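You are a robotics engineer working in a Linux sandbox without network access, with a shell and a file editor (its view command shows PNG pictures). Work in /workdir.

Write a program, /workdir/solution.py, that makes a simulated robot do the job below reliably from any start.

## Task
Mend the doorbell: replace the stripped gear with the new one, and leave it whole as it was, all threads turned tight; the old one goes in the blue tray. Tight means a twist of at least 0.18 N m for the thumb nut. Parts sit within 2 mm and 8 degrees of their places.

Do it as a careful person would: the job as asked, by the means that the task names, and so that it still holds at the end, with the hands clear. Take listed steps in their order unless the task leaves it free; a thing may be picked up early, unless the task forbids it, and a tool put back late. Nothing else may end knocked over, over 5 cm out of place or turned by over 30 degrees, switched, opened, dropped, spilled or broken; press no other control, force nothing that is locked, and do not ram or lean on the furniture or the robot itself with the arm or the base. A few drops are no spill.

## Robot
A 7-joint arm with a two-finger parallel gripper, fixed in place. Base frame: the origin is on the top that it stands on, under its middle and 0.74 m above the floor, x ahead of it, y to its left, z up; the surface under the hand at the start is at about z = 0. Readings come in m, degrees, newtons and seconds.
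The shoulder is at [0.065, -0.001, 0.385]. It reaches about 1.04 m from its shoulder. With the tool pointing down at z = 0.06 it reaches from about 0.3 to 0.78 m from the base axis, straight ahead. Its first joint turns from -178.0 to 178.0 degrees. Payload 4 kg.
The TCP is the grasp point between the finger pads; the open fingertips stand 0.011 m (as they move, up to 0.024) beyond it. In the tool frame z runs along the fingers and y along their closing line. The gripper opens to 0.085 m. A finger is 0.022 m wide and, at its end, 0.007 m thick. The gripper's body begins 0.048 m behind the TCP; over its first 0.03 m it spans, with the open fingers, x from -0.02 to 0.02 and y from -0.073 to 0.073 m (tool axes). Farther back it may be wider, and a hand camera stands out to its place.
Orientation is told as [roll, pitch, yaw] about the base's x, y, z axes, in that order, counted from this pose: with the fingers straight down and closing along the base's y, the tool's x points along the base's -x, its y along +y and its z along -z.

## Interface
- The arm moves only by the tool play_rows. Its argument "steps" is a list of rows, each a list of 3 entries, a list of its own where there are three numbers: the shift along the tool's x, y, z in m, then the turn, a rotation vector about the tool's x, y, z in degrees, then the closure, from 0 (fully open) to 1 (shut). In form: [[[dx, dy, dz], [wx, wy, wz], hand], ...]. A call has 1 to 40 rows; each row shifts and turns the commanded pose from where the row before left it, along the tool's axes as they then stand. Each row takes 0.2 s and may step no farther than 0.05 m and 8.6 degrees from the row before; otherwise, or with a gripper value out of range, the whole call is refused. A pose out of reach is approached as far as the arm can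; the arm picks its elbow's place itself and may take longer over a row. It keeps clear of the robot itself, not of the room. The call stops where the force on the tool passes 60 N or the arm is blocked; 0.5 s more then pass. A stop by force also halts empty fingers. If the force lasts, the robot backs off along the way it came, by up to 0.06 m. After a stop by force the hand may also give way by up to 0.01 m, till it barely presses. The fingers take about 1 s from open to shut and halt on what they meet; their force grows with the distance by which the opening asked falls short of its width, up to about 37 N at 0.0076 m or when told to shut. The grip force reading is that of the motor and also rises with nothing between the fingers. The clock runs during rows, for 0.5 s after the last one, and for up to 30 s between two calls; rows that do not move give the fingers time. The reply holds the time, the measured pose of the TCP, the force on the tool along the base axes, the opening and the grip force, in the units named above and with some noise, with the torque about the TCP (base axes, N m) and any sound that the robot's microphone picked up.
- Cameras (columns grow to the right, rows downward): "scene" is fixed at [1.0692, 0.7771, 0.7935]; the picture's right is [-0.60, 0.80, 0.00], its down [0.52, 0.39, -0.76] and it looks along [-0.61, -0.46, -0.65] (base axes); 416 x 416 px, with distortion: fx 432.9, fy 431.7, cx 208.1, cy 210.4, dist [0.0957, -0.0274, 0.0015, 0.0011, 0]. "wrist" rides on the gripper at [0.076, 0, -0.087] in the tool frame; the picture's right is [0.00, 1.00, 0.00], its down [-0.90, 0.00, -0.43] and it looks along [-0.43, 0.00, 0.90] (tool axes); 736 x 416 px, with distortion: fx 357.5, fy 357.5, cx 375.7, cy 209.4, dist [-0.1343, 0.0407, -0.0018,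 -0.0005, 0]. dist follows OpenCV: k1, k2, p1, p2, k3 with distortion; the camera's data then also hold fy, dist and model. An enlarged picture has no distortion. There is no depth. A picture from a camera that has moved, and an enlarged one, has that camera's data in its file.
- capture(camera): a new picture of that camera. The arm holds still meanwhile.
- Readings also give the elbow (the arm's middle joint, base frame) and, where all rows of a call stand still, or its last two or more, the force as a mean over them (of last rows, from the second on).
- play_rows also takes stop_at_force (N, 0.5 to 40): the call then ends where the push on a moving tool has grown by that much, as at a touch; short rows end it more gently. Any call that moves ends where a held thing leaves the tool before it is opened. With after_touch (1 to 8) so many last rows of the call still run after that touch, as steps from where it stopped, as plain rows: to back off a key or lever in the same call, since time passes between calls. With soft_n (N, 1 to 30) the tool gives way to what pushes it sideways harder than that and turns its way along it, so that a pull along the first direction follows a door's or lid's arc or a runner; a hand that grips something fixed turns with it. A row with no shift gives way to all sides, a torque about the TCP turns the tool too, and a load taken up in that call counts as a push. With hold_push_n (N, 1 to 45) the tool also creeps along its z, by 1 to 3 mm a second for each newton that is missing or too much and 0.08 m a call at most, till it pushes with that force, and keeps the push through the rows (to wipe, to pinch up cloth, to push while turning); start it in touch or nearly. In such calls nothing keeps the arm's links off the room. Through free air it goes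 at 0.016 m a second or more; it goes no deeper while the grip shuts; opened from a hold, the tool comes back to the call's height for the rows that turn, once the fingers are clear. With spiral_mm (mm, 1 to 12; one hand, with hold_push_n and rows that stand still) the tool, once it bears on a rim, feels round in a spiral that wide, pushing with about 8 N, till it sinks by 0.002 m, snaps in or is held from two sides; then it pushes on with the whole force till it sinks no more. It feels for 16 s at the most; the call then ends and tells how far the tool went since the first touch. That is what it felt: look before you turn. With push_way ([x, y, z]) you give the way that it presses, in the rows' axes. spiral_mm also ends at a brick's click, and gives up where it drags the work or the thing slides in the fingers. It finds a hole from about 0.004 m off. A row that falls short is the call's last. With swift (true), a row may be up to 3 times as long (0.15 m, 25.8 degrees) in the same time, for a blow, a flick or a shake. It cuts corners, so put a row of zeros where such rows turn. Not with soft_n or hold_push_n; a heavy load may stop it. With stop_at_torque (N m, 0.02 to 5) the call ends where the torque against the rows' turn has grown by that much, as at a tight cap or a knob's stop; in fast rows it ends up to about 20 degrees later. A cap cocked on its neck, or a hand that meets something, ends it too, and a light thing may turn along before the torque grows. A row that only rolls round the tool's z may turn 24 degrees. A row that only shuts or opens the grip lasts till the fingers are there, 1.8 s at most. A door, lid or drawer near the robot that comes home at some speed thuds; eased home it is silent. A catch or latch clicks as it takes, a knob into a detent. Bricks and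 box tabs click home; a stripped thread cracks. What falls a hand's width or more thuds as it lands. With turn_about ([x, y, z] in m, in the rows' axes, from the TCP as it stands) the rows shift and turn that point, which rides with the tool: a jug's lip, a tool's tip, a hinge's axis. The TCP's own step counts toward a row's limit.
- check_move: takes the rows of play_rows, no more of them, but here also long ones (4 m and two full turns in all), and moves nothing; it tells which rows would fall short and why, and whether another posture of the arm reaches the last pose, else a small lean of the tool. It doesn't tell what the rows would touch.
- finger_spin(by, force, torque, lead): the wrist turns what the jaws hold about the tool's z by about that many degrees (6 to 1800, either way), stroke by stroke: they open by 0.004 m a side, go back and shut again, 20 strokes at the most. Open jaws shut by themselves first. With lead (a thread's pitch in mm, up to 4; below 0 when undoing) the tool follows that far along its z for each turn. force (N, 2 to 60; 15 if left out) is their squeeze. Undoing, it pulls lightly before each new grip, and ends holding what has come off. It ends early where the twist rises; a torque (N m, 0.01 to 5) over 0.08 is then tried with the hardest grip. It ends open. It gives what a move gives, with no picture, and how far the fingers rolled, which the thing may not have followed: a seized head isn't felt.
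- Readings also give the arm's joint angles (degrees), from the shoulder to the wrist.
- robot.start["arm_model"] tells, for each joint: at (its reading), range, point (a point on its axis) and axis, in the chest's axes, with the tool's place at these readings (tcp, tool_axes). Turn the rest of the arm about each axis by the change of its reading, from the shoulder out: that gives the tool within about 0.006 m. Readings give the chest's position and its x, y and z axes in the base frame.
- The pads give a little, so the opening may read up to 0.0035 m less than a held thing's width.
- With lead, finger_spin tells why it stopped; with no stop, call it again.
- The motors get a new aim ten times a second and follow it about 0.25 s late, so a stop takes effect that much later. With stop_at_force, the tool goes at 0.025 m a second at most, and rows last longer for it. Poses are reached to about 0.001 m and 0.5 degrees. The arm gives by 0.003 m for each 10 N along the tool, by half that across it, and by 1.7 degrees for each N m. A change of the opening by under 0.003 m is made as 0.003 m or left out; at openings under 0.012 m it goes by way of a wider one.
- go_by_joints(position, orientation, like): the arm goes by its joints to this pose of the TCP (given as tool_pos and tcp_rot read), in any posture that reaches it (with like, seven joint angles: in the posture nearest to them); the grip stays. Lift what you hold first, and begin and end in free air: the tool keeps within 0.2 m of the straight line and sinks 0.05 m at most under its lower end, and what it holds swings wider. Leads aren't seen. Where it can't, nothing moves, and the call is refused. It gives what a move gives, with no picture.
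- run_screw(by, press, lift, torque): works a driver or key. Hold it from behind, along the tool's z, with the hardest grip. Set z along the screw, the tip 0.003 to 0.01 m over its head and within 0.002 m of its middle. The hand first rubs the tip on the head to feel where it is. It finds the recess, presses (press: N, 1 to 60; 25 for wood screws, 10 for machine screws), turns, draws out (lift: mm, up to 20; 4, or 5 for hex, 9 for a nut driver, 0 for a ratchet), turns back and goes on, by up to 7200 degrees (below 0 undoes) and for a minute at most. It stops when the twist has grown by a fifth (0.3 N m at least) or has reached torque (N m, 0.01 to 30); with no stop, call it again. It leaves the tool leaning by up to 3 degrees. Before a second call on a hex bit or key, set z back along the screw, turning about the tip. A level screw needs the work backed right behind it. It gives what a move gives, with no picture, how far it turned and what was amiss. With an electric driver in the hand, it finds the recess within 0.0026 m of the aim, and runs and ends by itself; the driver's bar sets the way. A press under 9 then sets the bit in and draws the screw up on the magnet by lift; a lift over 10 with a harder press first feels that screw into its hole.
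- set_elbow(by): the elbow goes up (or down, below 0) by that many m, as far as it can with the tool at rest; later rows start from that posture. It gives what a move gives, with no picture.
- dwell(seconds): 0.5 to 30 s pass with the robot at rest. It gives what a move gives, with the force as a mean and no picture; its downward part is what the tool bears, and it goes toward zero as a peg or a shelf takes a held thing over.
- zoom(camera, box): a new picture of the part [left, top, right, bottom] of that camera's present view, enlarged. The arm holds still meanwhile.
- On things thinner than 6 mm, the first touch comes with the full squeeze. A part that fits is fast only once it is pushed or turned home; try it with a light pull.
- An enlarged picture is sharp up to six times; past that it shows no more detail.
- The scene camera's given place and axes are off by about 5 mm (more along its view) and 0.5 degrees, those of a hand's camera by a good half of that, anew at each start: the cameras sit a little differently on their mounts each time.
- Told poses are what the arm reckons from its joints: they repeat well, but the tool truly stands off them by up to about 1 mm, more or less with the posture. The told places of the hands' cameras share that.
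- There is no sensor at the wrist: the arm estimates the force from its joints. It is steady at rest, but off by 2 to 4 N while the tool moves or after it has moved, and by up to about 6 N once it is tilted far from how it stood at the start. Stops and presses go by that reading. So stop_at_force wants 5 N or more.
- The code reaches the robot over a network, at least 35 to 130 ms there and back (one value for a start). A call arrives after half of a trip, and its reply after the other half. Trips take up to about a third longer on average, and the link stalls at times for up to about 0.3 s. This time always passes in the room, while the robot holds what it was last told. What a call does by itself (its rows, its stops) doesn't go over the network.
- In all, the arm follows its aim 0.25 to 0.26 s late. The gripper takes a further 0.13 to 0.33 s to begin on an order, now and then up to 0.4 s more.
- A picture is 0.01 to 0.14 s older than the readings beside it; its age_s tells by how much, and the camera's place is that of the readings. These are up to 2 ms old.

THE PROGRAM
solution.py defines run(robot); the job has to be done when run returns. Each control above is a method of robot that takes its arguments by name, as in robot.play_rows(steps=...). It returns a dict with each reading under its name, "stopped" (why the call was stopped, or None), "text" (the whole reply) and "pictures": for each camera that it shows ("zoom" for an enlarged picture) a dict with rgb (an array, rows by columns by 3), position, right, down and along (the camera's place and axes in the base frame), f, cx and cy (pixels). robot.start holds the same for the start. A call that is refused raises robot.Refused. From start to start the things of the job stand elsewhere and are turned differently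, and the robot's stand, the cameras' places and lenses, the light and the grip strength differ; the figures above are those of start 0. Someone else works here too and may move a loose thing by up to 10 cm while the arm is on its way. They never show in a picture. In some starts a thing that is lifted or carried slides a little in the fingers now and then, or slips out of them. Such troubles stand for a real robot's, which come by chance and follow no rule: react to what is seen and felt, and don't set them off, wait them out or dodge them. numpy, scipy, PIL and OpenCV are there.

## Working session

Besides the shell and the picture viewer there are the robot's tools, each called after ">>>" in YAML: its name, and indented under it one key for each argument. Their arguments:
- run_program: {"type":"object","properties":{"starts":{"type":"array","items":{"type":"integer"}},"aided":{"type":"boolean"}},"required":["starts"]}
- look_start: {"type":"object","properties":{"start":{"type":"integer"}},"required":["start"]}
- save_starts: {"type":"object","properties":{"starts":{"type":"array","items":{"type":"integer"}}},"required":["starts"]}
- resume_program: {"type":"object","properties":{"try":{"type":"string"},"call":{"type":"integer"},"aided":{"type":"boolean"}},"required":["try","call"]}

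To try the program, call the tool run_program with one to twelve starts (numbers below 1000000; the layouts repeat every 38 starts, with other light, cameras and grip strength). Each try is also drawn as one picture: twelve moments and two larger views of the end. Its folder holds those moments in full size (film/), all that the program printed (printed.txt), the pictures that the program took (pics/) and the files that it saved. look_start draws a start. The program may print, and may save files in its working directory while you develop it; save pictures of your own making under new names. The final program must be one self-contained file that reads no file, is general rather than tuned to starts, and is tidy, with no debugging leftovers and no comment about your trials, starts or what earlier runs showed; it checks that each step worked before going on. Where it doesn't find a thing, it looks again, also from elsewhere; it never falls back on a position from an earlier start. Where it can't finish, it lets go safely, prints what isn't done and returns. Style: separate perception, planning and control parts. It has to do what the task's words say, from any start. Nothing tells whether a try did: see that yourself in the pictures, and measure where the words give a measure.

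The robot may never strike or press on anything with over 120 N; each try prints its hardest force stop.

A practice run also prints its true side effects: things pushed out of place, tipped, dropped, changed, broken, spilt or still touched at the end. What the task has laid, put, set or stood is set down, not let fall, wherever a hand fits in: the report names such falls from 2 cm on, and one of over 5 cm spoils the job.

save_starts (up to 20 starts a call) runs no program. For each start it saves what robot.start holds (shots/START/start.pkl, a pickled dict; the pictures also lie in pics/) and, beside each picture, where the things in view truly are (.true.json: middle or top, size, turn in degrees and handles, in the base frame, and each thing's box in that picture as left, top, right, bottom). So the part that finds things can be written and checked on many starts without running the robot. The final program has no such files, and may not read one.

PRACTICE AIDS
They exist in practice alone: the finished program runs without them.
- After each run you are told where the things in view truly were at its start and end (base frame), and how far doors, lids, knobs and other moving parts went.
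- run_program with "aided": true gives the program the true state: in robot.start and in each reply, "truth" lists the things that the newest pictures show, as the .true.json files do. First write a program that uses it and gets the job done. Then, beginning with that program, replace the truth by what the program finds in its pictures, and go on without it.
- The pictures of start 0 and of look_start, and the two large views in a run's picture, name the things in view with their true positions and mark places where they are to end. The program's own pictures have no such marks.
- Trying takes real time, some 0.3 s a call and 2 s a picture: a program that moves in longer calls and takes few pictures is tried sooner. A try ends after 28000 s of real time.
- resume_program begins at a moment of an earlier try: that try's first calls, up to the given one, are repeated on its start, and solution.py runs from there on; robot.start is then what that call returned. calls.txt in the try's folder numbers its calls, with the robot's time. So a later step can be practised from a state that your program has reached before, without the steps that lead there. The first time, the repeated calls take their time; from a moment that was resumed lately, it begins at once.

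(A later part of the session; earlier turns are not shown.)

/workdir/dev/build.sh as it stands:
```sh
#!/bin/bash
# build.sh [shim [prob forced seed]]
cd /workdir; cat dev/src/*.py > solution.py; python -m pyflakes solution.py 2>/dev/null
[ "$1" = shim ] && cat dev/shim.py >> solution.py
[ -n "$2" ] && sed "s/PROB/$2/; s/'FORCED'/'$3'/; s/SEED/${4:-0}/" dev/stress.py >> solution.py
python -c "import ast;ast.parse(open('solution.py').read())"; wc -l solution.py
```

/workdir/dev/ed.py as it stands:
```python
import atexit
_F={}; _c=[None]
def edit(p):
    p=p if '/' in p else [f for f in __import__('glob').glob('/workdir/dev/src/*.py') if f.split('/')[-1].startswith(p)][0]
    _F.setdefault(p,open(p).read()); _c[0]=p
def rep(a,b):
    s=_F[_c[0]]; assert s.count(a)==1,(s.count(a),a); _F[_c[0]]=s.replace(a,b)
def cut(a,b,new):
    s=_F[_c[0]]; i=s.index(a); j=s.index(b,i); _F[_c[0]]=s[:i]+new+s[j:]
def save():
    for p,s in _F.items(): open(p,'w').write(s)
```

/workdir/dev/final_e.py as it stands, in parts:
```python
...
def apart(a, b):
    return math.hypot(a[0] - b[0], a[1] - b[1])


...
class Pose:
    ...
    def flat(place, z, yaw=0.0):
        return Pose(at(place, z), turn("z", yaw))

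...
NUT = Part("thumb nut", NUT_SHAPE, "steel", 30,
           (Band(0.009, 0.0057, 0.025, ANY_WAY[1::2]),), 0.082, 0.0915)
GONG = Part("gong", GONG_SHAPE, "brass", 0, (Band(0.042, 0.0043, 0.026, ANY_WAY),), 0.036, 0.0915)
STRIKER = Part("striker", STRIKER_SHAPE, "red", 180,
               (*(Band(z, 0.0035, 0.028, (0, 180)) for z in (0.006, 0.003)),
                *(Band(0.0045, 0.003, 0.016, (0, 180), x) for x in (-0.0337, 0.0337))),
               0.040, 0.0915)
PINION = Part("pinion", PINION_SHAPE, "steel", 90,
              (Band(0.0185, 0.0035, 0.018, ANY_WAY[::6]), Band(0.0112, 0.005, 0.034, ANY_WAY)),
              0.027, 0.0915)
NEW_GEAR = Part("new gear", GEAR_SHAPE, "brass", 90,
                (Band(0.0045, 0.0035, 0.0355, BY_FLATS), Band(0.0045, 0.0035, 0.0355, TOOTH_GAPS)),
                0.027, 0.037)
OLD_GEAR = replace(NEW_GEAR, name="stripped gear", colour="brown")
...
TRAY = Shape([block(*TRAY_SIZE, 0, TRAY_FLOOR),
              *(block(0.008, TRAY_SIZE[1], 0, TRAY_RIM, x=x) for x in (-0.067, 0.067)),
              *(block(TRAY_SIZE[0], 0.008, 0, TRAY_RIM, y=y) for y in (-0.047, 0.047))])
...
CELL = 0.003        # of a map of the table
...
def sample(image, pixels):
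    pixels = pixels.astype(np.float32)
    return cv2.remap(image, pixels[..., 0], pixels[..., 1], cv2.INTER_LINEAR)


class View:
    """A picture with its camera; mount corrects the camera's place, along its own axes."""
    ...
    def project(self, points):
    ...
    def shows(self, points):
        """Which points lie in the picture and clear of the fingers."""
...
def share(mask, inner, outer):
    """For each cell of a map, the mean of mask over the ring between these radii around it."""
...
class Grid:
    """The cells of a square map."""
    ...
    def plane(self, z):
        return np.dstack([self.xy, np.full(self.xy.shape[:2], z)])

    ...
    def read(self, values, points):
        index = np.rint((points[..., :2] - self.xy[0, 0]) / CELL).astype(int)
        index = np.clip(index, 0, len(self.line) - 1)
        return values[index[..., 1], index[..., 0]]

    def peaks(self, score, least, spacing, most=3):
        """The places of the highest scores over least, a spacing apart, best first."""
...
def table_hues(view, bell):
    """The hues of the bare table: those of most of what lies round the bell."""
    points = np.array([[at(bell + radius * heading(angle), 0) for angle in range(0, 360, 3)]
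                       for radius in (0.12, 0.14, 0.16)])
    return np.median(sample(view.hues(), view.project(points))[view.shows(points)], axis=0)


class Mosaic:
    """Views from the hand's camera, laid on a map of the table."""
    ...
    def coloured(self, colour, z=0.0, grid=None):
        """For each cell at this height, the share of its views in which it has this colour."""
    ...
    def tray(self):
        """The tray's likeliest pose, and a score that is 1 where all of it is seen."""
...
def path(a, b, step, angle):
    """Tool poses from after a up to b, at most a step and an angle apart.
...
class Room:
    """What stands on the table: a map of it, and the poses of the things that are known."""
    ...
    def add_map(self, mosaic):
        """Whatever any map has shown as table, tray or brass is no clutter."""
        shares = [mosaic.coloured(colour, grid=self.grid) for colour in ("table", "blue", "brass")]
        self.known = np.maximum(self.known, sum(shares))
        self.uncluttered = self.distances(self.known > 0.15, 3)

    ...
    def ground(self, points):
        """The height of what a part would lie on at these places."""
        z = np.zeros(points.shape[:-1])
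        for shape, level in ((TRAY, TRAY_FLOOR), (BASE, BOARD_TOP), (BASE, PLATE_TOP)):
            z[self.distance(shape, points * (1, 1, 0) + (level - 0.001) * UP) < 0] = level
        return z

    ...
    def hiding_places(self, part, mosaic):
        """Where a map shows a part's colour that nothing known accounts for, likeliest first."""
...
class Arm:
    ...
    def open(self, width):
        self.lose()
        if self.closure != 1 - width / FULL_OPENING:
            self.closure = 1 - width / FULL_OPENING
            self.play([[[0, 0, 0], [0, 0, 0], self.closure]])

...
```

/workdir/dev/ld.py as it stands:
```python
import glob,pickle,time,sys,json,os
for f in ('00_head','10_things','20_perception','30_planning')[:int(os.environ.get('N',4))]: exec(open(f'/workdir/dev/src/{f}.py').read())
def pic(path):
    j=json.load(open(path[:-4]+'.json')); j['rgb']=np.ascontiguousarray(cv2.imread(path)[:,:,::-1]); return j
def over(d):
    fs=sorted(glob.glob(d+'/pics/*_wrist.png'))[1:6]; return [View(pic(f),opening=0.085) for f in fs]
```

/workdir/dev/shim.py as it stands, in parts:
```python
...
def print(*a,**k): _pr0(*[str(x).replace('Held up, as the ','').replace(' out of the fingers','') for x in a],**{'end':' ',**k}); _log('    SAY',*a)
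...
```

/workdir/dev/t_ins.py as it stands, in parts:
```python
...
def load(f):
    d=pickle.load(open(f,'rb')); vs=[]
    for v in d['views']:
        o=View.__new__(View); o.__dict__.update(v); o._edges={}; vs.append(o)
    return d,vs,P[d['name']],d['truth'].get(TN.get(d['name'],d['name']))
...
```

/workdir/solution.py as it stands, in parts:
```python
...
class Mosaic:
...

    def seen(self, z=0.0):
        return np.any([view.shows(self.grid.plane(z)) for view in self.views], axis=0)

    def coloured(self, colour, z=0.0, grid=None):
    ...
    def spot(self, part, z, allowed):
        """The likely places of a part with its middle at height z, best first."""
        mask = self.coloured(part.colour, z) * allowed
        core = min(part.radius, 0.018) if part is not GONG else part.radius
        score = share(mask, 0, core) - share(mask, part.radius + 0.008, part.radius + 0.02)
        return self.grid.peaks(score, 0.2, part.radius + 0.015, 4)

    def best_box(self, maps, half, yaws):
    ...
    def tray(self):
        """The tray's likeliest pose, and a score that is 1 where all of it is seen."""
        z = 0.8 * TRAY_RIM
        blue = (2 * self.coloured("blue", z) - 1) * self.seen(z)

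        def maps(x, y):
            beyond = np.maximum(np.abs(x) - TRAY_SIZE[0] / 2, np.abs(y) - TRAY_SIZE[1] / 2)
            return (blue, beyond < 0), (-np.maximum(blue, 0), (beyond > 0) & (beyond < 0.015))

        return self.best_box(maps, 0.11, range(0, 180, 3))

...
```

View /workdir/dev/b.png

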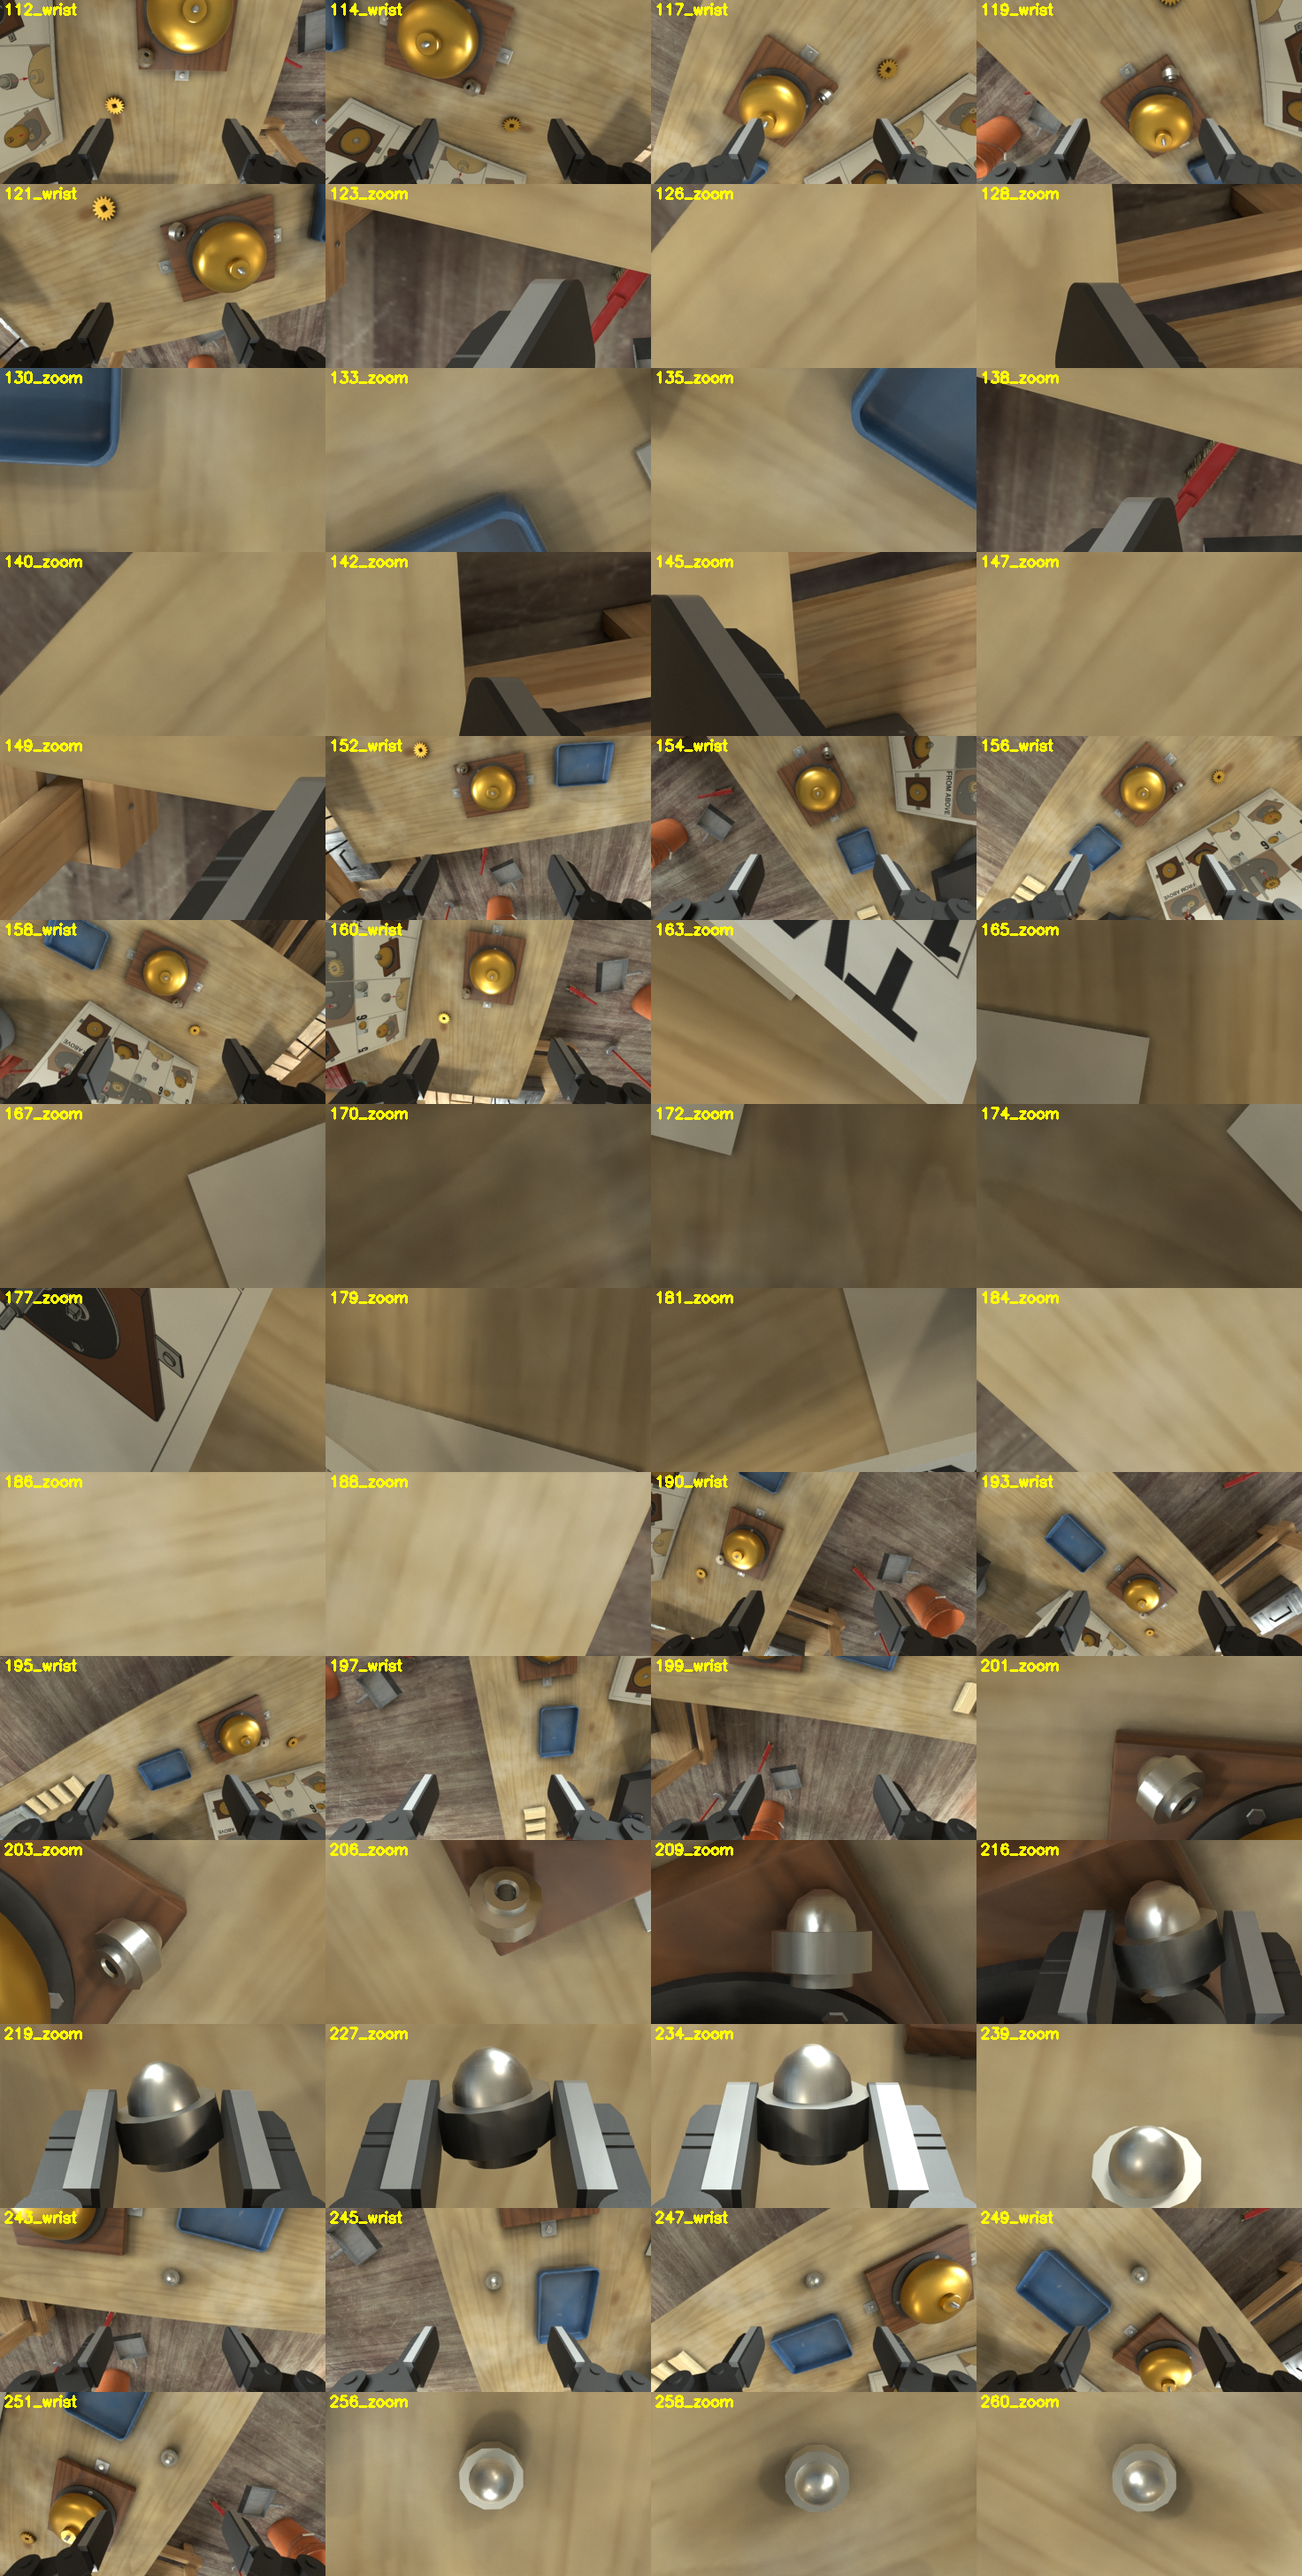

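View /workdir/dev/a.png

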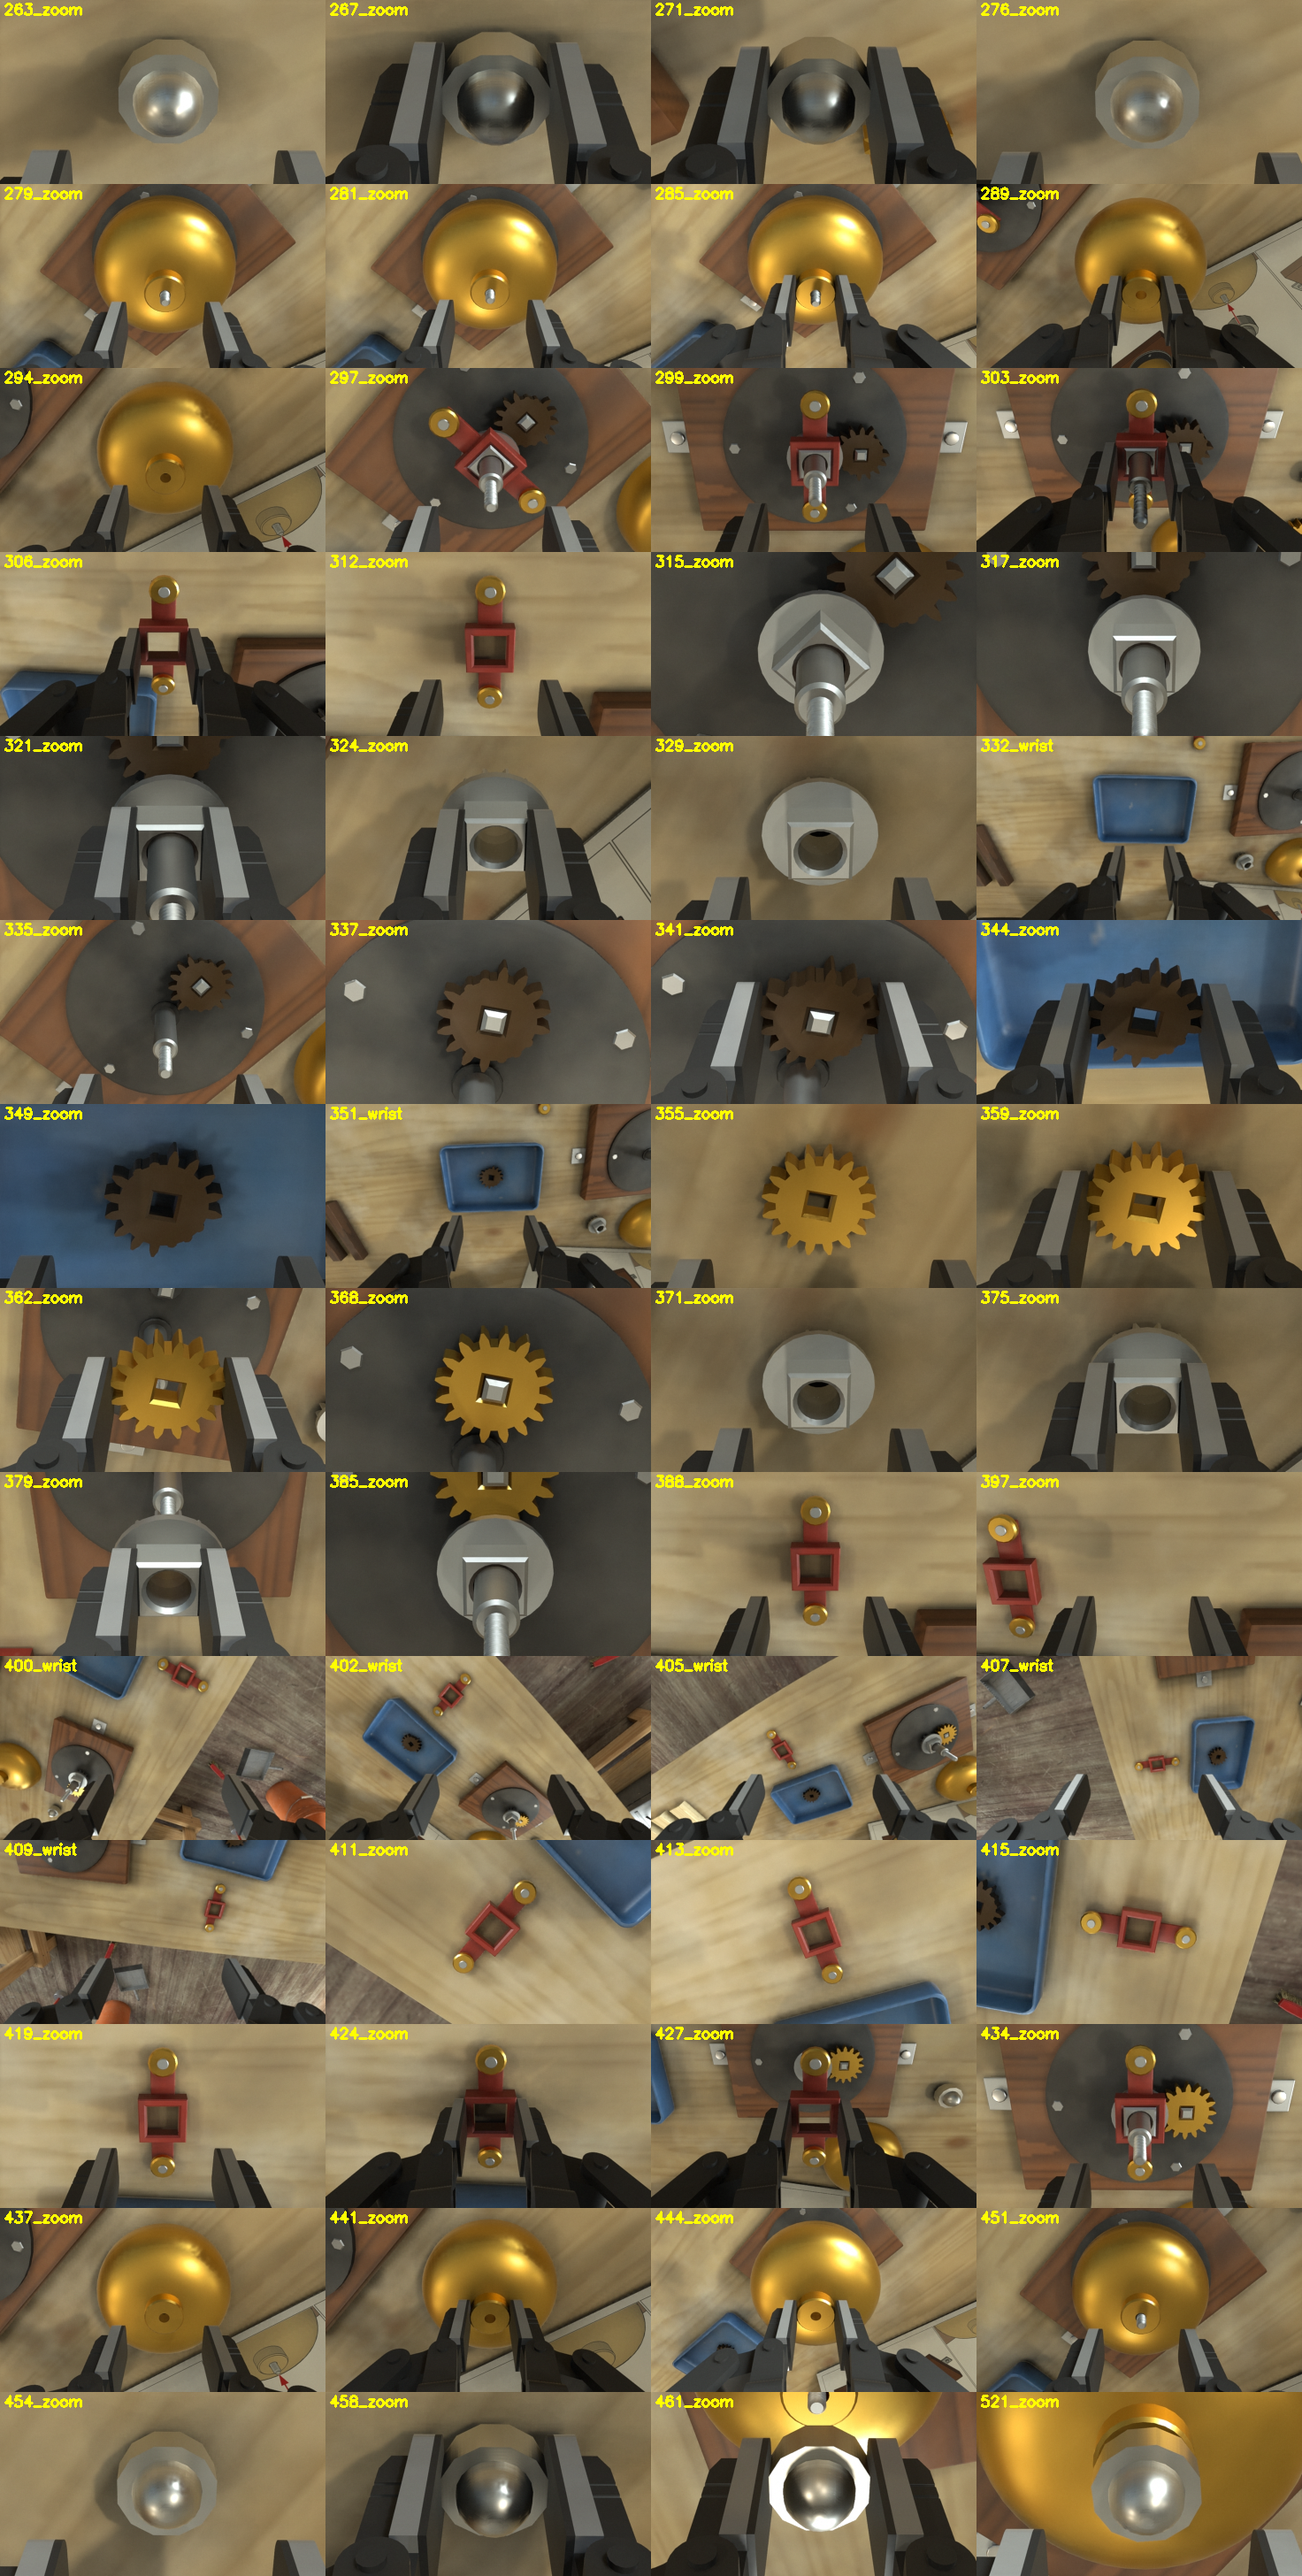

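```bash
cd /workdir && ls dev; awk '$1>=335 && $1<=352' runs/061_start267/calls.txt | tr '\n' ';'; python - <<'EOF'
import json
for n in (385,388,397,400):
    import glob
    f=glob.glob(f'runs/061_start267/pics/{n}_*.json')[0]; j=json.load(open(f)); print(n,{k:v for k,v in j.items() if k in('position','time','along')})
EOF
```

```text
a.png
b.png
build.sh
chk.py
core_test.py
e1.py
ed.py
errs.py
final_a.py
final_b.py
final_c.py
final_d.py
final_e.py
j7.py
ld.py
lib.py
m0.png
m1.png
m2.png
m3.png
mont.py
montage.py
near.sh
picks.py
pk.py
sheet.py
shim.py
src
src_v1
src_v10
src_v2
src_v3
src_v4
src_v5
src_v6
src_v7
src_v8
src_v9
stress.py
stress2.py
t_cal.py
t_col.py
t_cover.py
t_dims.py
t_elbow.py
t_fit.py
t_gear.py
t_ins.py
t_ins2.py
t_ins3.py
t_loc.py
t_mc.py
t_mem.py
t_over.py
t_plan.py
t_prof.py
t_rect.py
t_scene.py
t_steep.py
t_survey.py
t_swing.py
t_tmp.py
tl.sh
x.sh
x1.py
x10.py
x11.py
x2.py
x3.py
x4.py
x5.py
x6.py
x7.py
x8.py
x9.py
335 670.5 s play_rows;336 674.9 s play_rows;337 676.7 s play_rows;338 678.0 s play_rows;339 678.1 s zoom;340 681.6 s play_rows;341 683.0 s play_rows;342 683.1 s zoom;343 684.0 s play_rows;344 684.8 s play_rows;345 685.5 s play_rows;346 688.7 s play_rows;347 690.3 s play_rows;348 691.9 s play_rows;349 692.9 s play_rows;350 694.1 s play_rows;351 694.2 s zoom;352 695.9 s play_rows;385 {'position': [0.5688, 0.409, 0.2159], 'along': [-0.4347, -0.0005, -0.9005]}
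388 {'position': [0.3403, 0.5898, 0.1617], 'along': [-0.0023, -0.4328, -0.9015]}
397 {'position': [0.3408, 0.5894, 0.1621], 'along': [-0.0024, -0.433, -0.9014]}
400 {'position': [0.2718, 0.4796, 0.2586], 'along': [0.3885, 0.1882, -0.9021]}
```

```bash
cd /workdir && cat > dev/t_spot.py <<'EOF'
import sys; sys.path.insert(0,'dev')
from ld import *
import re
from multiprocessing import Pool
cv2.setNumThreads(1)
P={p.name:p for p in (NUT,GONG,STRIKER,PINION,NEW_GEAR,OLD_GEAR)}
TN={'striker':'red striker','gong':'brass gong','pinion':'steel pinion'}
def cases(d):
    """(files of 5 views, truth at the time, first truth, part name, index of the map in its search)"""
    fs=[f for f in sorted(glob.glob(d+'/pics/*.png'))[2:]]; k=0; T={}; F={}; grp=[]; out=[]; first=None; nth=0; lost=None
    for l in open(d+'/log.txt'):
        m=re.match(r'\s+TRUE (.*) \((.*)\) (\S+) (\S+)',l)
        if m: T[m[1]]=(np.array(eval(m[2])),float(m[3]),float(m[4])); F.setdefault(m[1],T[m[1]])
        m=re.match(r'\s+SAY Held up, as the (.*) slipped',l)
        if m: lost=m[1]; nth=0
        m=re.match(r'\d+ (capture|zoom) (.*)',l)
        if m:
            if k>=len(fs): break
            if m[1]=='capture' and 'look_round' in m[2]:
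                grp.append(fs[k])
                if len(grp)==5:
                    if first is None: first=grp
                    elif lost and nth<2: out.append(dict(d=d,first=first,fs=grp,T=dict(T),F=F,name=lost,nth=nth)); nth+=1
                    grp=[]
            elif 'check_hold' in m[2]: lost=None
            k+=1
    return out
def build(c):
    bell=c['F']['brass gong'][0][:2]; vs=[View(pic(f),opening=0.085) for f in c['first']]
    wood=np.median([table_hues(v,bell) for v in vs],axis=0); ov=Mosaic(vs,wood,bell,0.45)
    room=Room(Pose.flat(bell,0,c['F']['brass gong'][1]),ov); room.fixed[TRAY]=ov.tray()[0]
    room.parts={}
    for n,p in P.items():
        t=c['T'].get(TN.get(n,n))
        if t and n!=c['name']: room.parts[p]=Pose.flat(t[0],t[0][2]-p.height/2,t[1])
    vs=[View(pic(f),opening=0.085) for f in c['fs']]; centre=np.mean([v.origin for v in vs],0)
    return room,ov,Mosaic(vs,wood,centre,0.45 if c['nth'] else 0.3)
def all_cases():
    cs=[c for d in sorted(glob.glob('runs/0[3-6]*')) if os.path.exists(d+'/log.txt') for c in cases(d)]
    cs=[c for c in cs if 'brass gong' in c['F'] and TN.get(c['name'],c['name']) in c['T']]
    d='runs/061_start267'; p=lambda *n:[f'{d}/pics/{i:03d}_wrist.png' for i in n]
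    g=(np.array([0.49,0.41,0.059]),180,0); T={'brass gong':g,'thumb nut':(np.array([0.558,0.358,0.032]),0,90),'new gear':(np.array([0.647,0.29,0.004]),0,0)}
    for nth,fs in enumerate((p(112,114,117,119,121),p(152,154,156,158,160))): cs.append(dict(d=d,first=p(2,5,7,9,12),fs=fs,T=T,F=T,name='thumb nut',nth=nth))
    return cs
if __name__=='__main__':
    cs=all_cases(); pickle.dump(cs,open('/tmp/spot_cases.pkl','wb'))
    import collections; print(collections.Counter((c['name'],c['nth']) for c in cs))
EOF
python dev/t_spot.py; cat > /tmp/s1.py <<'EOF'
import sys; sys.path.insert(0,'dev')
from t_spot import *
cs=[c for c in pickle.load(open('/tmp/spot_cases.pkl','rb')) if c['name'] in('thumb nut','pinion')]
def one(c):
    try: room,ov,m=build(c)
    except Exception as e: return None
    part=P[c['name']]; room.add_map(m); t=c['T'][TN.get(c['name'],c['name'])]
    pl=room.hiding_places(part,m); r=[i for i,p in enumerate(pl) if apart(p,t[0])<0.016]
    pickle.dump((c,room.__dict__.keys().__len__()),open('/dev/null','wb'))
    return f"{c['d'][5:]} {c['name'][:6]} n{c['nth']} z {t[0][2]:.3f} tilt {t[2]:.0f} dbell {apart(t[0],room.bell):.2f} dctr {apart(t[0],m.grid.centre):.2f} rank {r[0] if r else '-'} of {len(pl)}"
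for r in Pool(2).map(one,cs,1): print(r)
EOF
time python /tmp/s1.py
```

```text
Counter({('gong', 0): 35, ('thumb nut', 0): 17, ('striker', 0): 16, ('new gear', 0): 15, ('pinion', 0): 14, ('stripped gear', 0): 7, ('gong', 1): 5, ('thumb nut', 1): 5, ('stripped gear', 1): 4, ('new gear', 1): 1})
036_start134 thumb  n0 z 0.012 tilt 0 dbell 0.25 dctr 0.00 rank 0 of 4
037_start149 thumb  n0 z 0.011 tilt 132 dbell 0.21 dctr 0.04 rank 0 of 4
038_start152 pinion n0 z 0.012 tilt 0 dbell 0.12 dctr 0.00 rank 0 of 4
038_start154 thumb  n0 z 0.011 tilt 133 dbell 0.13 dctr 0.03 rank 2 of 4
038_start157 thumb  n0 z 0.012 tilt 0 dbell 0.09 dctr 0.00 rank 1 of 4
038_start157 thumb  n0 z 0.012 tilt 0 dbell 0.09 dctr 0.00 rank 1 of 4
038_start157 pinion n0 z 0.012 tilt 0 dbell 0.13 dctr 0.00 rank 1 of 4
038_start157 pinion n0 z 0.012 tilt 0 dbell 0.13 dctr 0.00 rank 1 of 4
038_start163 thumb  n0 z 0.012 tilt 0 dbell 0.12 dctr 0.12 rank 0 of 4
038_start168 pinion n0 z 0.012 tilt 0 dbell 0.19 dctr 0.09 rank 0 of 4
039_start172 thumb  n0 z 0.013 tilt 90 dbell 0.31 dctr 0.06 rank 0 of 4
039_start172 thumb  n1 z 0.013 tilt 90 dbell 0.31 dctr 0.13 rank 0 of 4
039_start173 pinion n0 z 0.012 tilt 0 dbell 0.17 dctr 0.00 rank 0 of 4
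047_start214 thumb  n0 z 0.031 tilt 0 dbell 0.08 dctr 0.04 rank 3 of 4
047_start214 pinion n0 z 0.012 tilt 0 dbell 0.18 dctr 0.01 rank 0 of 4
048_start215 pinion n0 z 0.012 tilt 0 dbell 0.16 dctr 0.01 rank 0 of 4
050_start233 pinion n0 z 0.012 tilt 180 dbell 0.16 dctr 0.13 rank 0 of 4
054_start239 pinion n0 z 0.012 tilt 0 dbell 0.18 dctr 0.00 rank 1 of 4
054_start241 thumb  n0 z 0.011 tilt 133 dbell 0.13 dctr 0.03 rank 1 of 4
054_start242 thumb  n0 z 0.012 tilt 0 dbell 0.16 dctr 0.00 rank 0 of 4
054_start243 thumb  n0 z 0.011 tilt 133 dbell 0.13 dctr 0.03 rank - of 4
054_start243 thumb  n1 z 0.011 tilt 133 dbell 0.13 dctr 0.13 rank 1 of 4
054_start244 thumb  n0 z 0.012 tilt 0 dbell 0.15 dctr 0.00 rank 0 of 4
054_start245 pinion n0 z 0.031 tilt 0 dbell 0.08 dctr 0.00 rank 0 of 4
059_start257 thumb  n0 z 0.011 tilt 132 dbell 0.24 dctr 0.19 rank 0 of 4
059_start258 thumb  n0 z 0.012 tilt 0 dbell 0.17 dctr 0.00 rank 0 of 4
059_start259 thumb  n0 z 0.100 tilt 0 dbell 0.00 dctr 0.00 rank - of 4
059_start259 thumb  n1 z 0.100 tilt 0 dbell 0.00 dctr 0.00 rank - of 4
060_start261 thumb  n0 z 0.015 tilt 39 dbell 0.36 dctr 0.33 rank - of 4
060_start261 thumb  n1 z 0.015 tilt 39 dbell 0.36 dctr 0.36 rank - of 4
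060_start262 pinion n0 z 0.012 tilt 0 dbell 0.11 dctr 0.00 rank 0 of 4
060_start264 pinion n0 z 0.012 tilt 0 dbell 0.12 dctr 0.01 rank 0 of 4
060_start265 pinion n0 z 0.031 tilt 0 dbell 0.10 dctr 0.00 rank 0 of 4
060_start266 pinion n0 z 0.012 tilt 0 dbell 0.11 dctr 0.01 rank 0 of 4
061_start267 thumb  n0 z 0.032 tilt 90 dbell 0.09 dctr 0.03 rank - of 4
061_start267 thumb  n1 z 0.032 tilt 90 dbell 0.09 dctr 0.08 rank - of 4
real	1m21.750s
user	2m31.303s
sys	0m9.557s
```

```bash
cd /workdir && cat > /tmp/s2.py <<'EOF'
import sys; sys.path.insert(0,'dev')
from t_spot import *
cs=[c for c in pickle.load(open('/tmp/spot_cases.pkl','rb')) if c['name'] in('thumb nut','pinion') and c['nth']==0 and c['d'][-3:] in('154','214','243','267')]
def one(c):
    room,ov,m=build(c)
    part=P[c['name']]; room.add_map(m); t=c['T'][TN.get(c['name'],c['name'])]
    pl=room.hiding_places(part,m); z=room.ground(m.grid.plane(0))+part.height/2; pts=m.grid.plane(z)
    w=np.array([v.shows(pts) for v in m.views]); rgb=np.array([sample(cv2.GaussianBlur(v.rgb,(0,0),2),v.project(pts)) for v in m.views],float)
    im=((rgb*w[...,None]).sum(0)/np.maximum(w.sum(0),1)[...,None])[...,::-1]
    ms=[im]+[np.dstack([m.coloured(k,z)*255]*3) for k in('steel','table')]
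    out=[]
    for a in ms:
        a=cv2.resize(a.astype(np.uint8),None,fx=2.4,fy=2.4)
        px=lambda p:tuple(int(x) for x in (p[:2]-m.grid.xy[0,0])/CELL*2.4+1)
        for i,p in enumerate(pl): cv2.circle(a,px(p),16,(0,0,255),1)
        cv2.circle(a,px(t[0]),20,(0,255,0),1); out.append(a)
    return np.hstack(out)
cv2.imwrite('dev/a.png',np.vstack(Pool(2).map(one,[c for c in cs if c['name']=='thumb nut'],1)))
EOF
python /tmp/s2.py
```

```text
(no output)
```

View /workdir/dev/a.png

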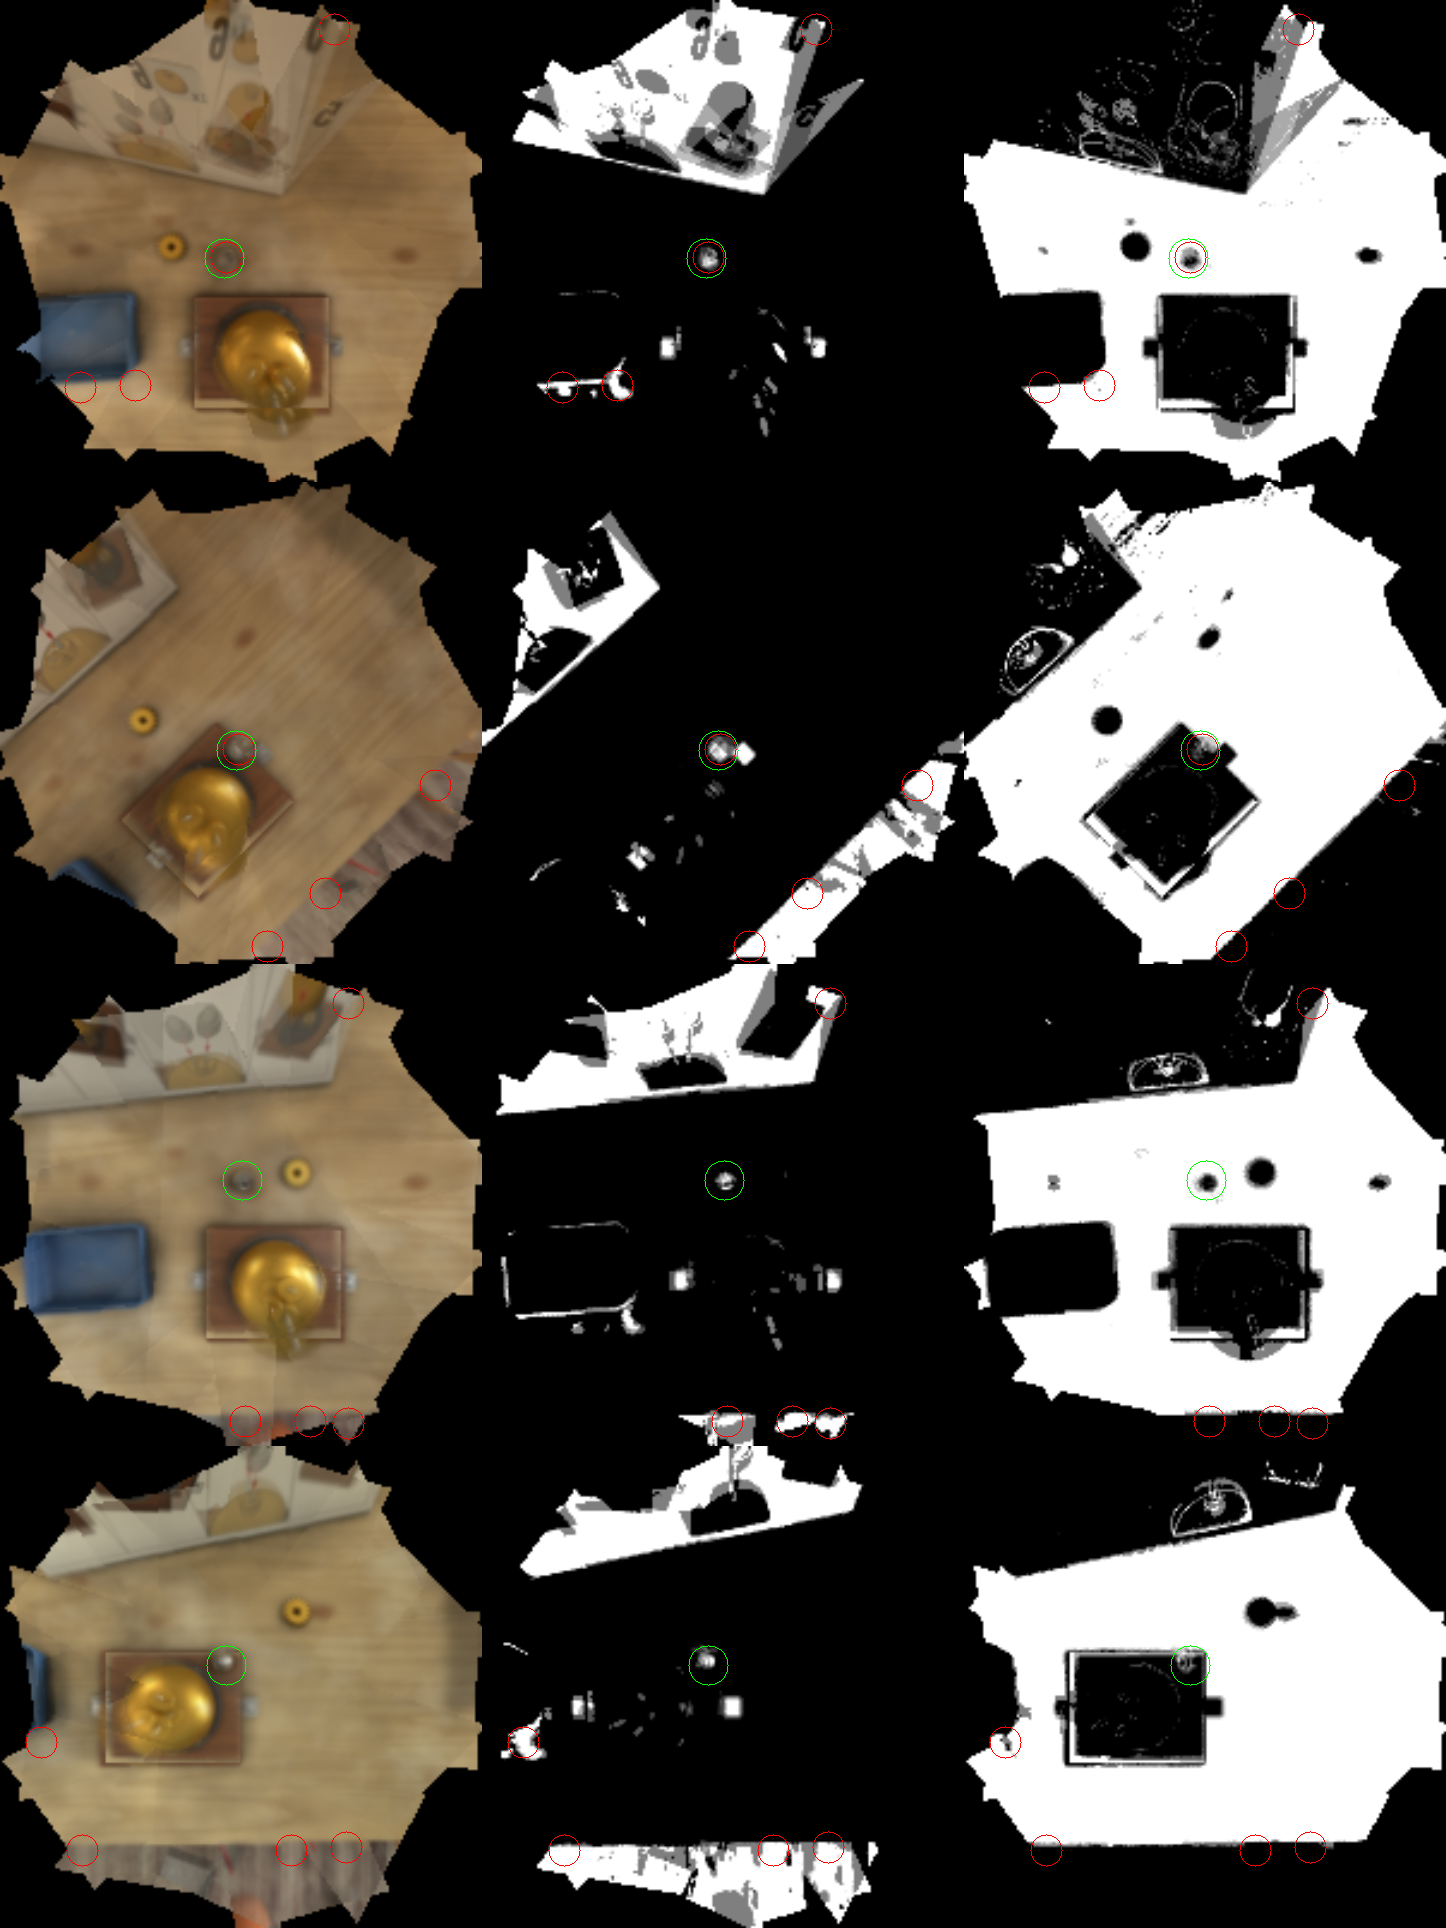

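```bash
cd /workdir && cat > /tmp/s3.py <<'EOF'
import sys; sys.path.insert(0,'dev')
from t_spot import *
cs=pickle.load(open('/tmp/spot_cases.pkl','rb'))
def one(c):
    try: room,ov,m=build(c)
    except Exception: return None
    part=P[c['name']]; room.add_map(m); t=c['T'][TN.get(c['name'],c['name'])]; got={}
    def spot(part,z,allowed): got.update(z=z,allowed=allowed); return []
    m.spot=spot; room.hiding_places(part,m); z=got['z']
    return dict(tag=f"{c['d'][5:]} {c['name'][:6]} n{c['nth']}",name=c['name'],t=t,grid=(m.grid.centre,m.grid.line[-1]),allowed=got['allowed'],colour=m.coloured(part.colour,z),table=m.coloured('table',z),
        looks=np.sum([v.shows(m.grid.plane(z)) for v in m.views],0),before=ov.coloured(part.colour,z,m.grid),dbell=apart(t[0],room.bell))
pickle.dump([r for r in Pool(2).map(one,cs,1) if r],open('/tmp/spot_maps.pkl','wb'))
EOF
time python /tmp/s3.py; cat > /tmp/s4.py <<'EOF'
import sys; sys.path.insert(0,'dev')
from t_spot import *
import collections
ms=pickle.load(open('/tmp/spot_maps.pkl','rb'))
def rank(r,var):
    part=P[r['name']]; g=Grid(r['grid'][0],r['grid'][1]-1e-6); col=r['colour']; mask=col*r['allowed']
    core=min(part.radius,0.018) if part is not GONG else part.radius; ring=(part.radius+0.008,part.radius+0.02)
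    score=share(mask,0,core)-share(mask,*ring)
    if var=='now': pl=list(g.peaks(score,0.2,part.radius+0.015,30))
    else:
        k,tb,lk,th=var
        pl=list(g.peaks(score,th,part.radius+0.015,30))
        merit=score*np.exp(-k*share(col,*ring))*(1-tb*share(r['table'],0,0.6*core))*(r['looks']/5)**lk
        pl.sort(key=lambda p:-g.read(merit,p))
    i=[i for i,p in enumerate(pl) if apart(p,r['t'][0])<(0.03 if part in(GONG,STRIKER) else 0.016)]
    return i[0] if i else 99,len(pl)
ms=[r for r in ms if r['dbell']>0.01 and '261 thumb' not in r['tag']]
for var in ['now',(4,0,0,.2),(8,0,0,.2),(4,1,0,.2),(4,0,1,.2),(4,0,0.5,.2),(0,0,1,.2),(4,1,1,.2),(4,0,1,.12),(8,0,1,.12),(4,0,.5,.12)]:
    rs=[rank(r,var) for r in ms]
    print(var,sorted(collections.Counter(a for a,_ in rs).items()),'mean n %.1f'%np.mean([min(b,4) for _,b in rs]))
    if var in('now',(4,0,1,.12)): print('   ',[(r['tag'],a) for r,(a,_) in zip(ms,rs) if a>1])
EOF
python /tmp/s4.py
```

```text
now [(0, 96), (1, 8), (2, 1), (3, 1), (6, 1), (7, 1), (14, 1), (99, 5)] mean n 2.2
    [('038_start154 thumb  n0', 2), ('047_start213 gong n0', 99), ('047_start213 gong n1', 99), ('047_start214 thumb  n0', 3), ('049_start227 new ge n0', 99), ('049_start227 new ge n1', 99), ('054_start243 thumb  n0', 7), ('060_start262 stripp n1', 99), ('061_start267 thumb  n0', 6), ('061_start267 thumb  n1', 14)]
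(4, 0, 0, 0.2) [(0, 107), (1, 1), (2, 1), (99, 5)] mean n 2.2
(8, 0, 0, 0.2) [(0, 107), (1, 1), (3, 1), (99, 5)] mean n 2.2
(4, 1, 0, 0.2) [(0, 107), (2, 2), (99, 5)] mean n 2.2
(4, 0, 1, 0.2) [(0, 109), (99, 5)] mean n 2.2
(4, 0, 0.5, 0.2) [(0, 108), (1, 1), (99, 5)] mean n 2.2
(0, 0, 1, 0.2) [(0, 107), (1, 2), (99, 5)] mean n 2.2
(4, 1, 1, 0.2) [(0, 109), (99, 5)] mean n 2.2
(4, 0, 1, 0.12) [(0, 109), (99, 5)] mean n 2.5
    [('047_start213 gong n0', 99), ('047_start213 gong n1', 99), ('049_start227 new ge n0', 99), ('049_start227 new ge n1', 99), ('060_start262 stripp n1', 99)]
(8, 0, 1, 0.12) [(0, 109), (99, 5)] mean n 2.5
(4, 0, 0.5, 0.12) [(0, 108), (1, 1), (99, 5)] mean n 2.5
real	5m3.232s
user	9m4.189s
sys	0m51.477s
```

```bash
cd /workdir && cat > /tmp/e.py <<'EOF'
exec(open('/workdir/dev/ed.py').read())
edit('20')
rep('''    def seen(self, z=0.0):
        return np.any([view.shows(self.grid.plane(z)) for view in self.views], axis=0)
''','''    def looks(self, z):
        """For each cell at this height, how many views show it."""
        return np.sum([view.shows(self.grid.plane(z)) for view in self.views], axis=0)
''')
rep('''* self.seen(z)''','''* (self.looks(z) > 0)''')
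rep('''        """The likely places of a part with its middle at height z, best first."""
        mask = self.coloured(part.colour, z) * allowed
''','''        """The likely places of a part with its middle at height z, best first.

        Those come last that few views show, or that border on more of the same colour.
        """
        colour = self.coloured(part.colour, z)
''')
rep('''        score = share(mask, 0, core) - share(mask, part.radius + 0.008, part.radius + 0.02)
        return self.grid.peaks(score, 0.2, part.radius + 0.015, 4)
''','''        around = (part.radius + 0.008, part.radius + 0.02)
        score = share(colour * allowed, 0, core) - share(colour * allowed, *around)
        merit = score * self.looks(z) * np.exp(-4 * share(colour, *around))
        places = self.grid.peaks(score, 0.2, part.radius + 0.015, 30)
        return sorted(places, key=lambda place: -self.grid.read(merit, place))[:4]
''')
save()
EOF
python /tmp/e.py; grep -n "\.seen(" dev/src/*; dev/build.sh; awk 'length>100' solution.py; python - <<'EOF'
import pickle
for r in pickle.load(open('/tmp/spot_maps.pkl','rb')):
    if '213 gong' in r['tag'] or '227 new' in r['tag']: print(r['tag'],r['t'],r['dbell'])
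EOF
dev/build.sh shim
```

```text
1960 solution.py
047_start213 gong n0 (array([ 0.89 ,  0.741, -0.717]), 91.0, 0.0) 0.9044003538256716
047_start213 gong n1 (array([ 0.89 ,  0.741, -0.717]), 91.0, 0.0) 0.9044003538256716
049_start227 new ge n0 (array([ 0.625, -0.617,  0.004]), 17.0, 180.0) 0.49012345383586775
049_start227 new ge n1 (array([ 0.625, -0.617,  0.004]), 17.0, 180.0) 0.49012345383586775
2014 solution.py
```

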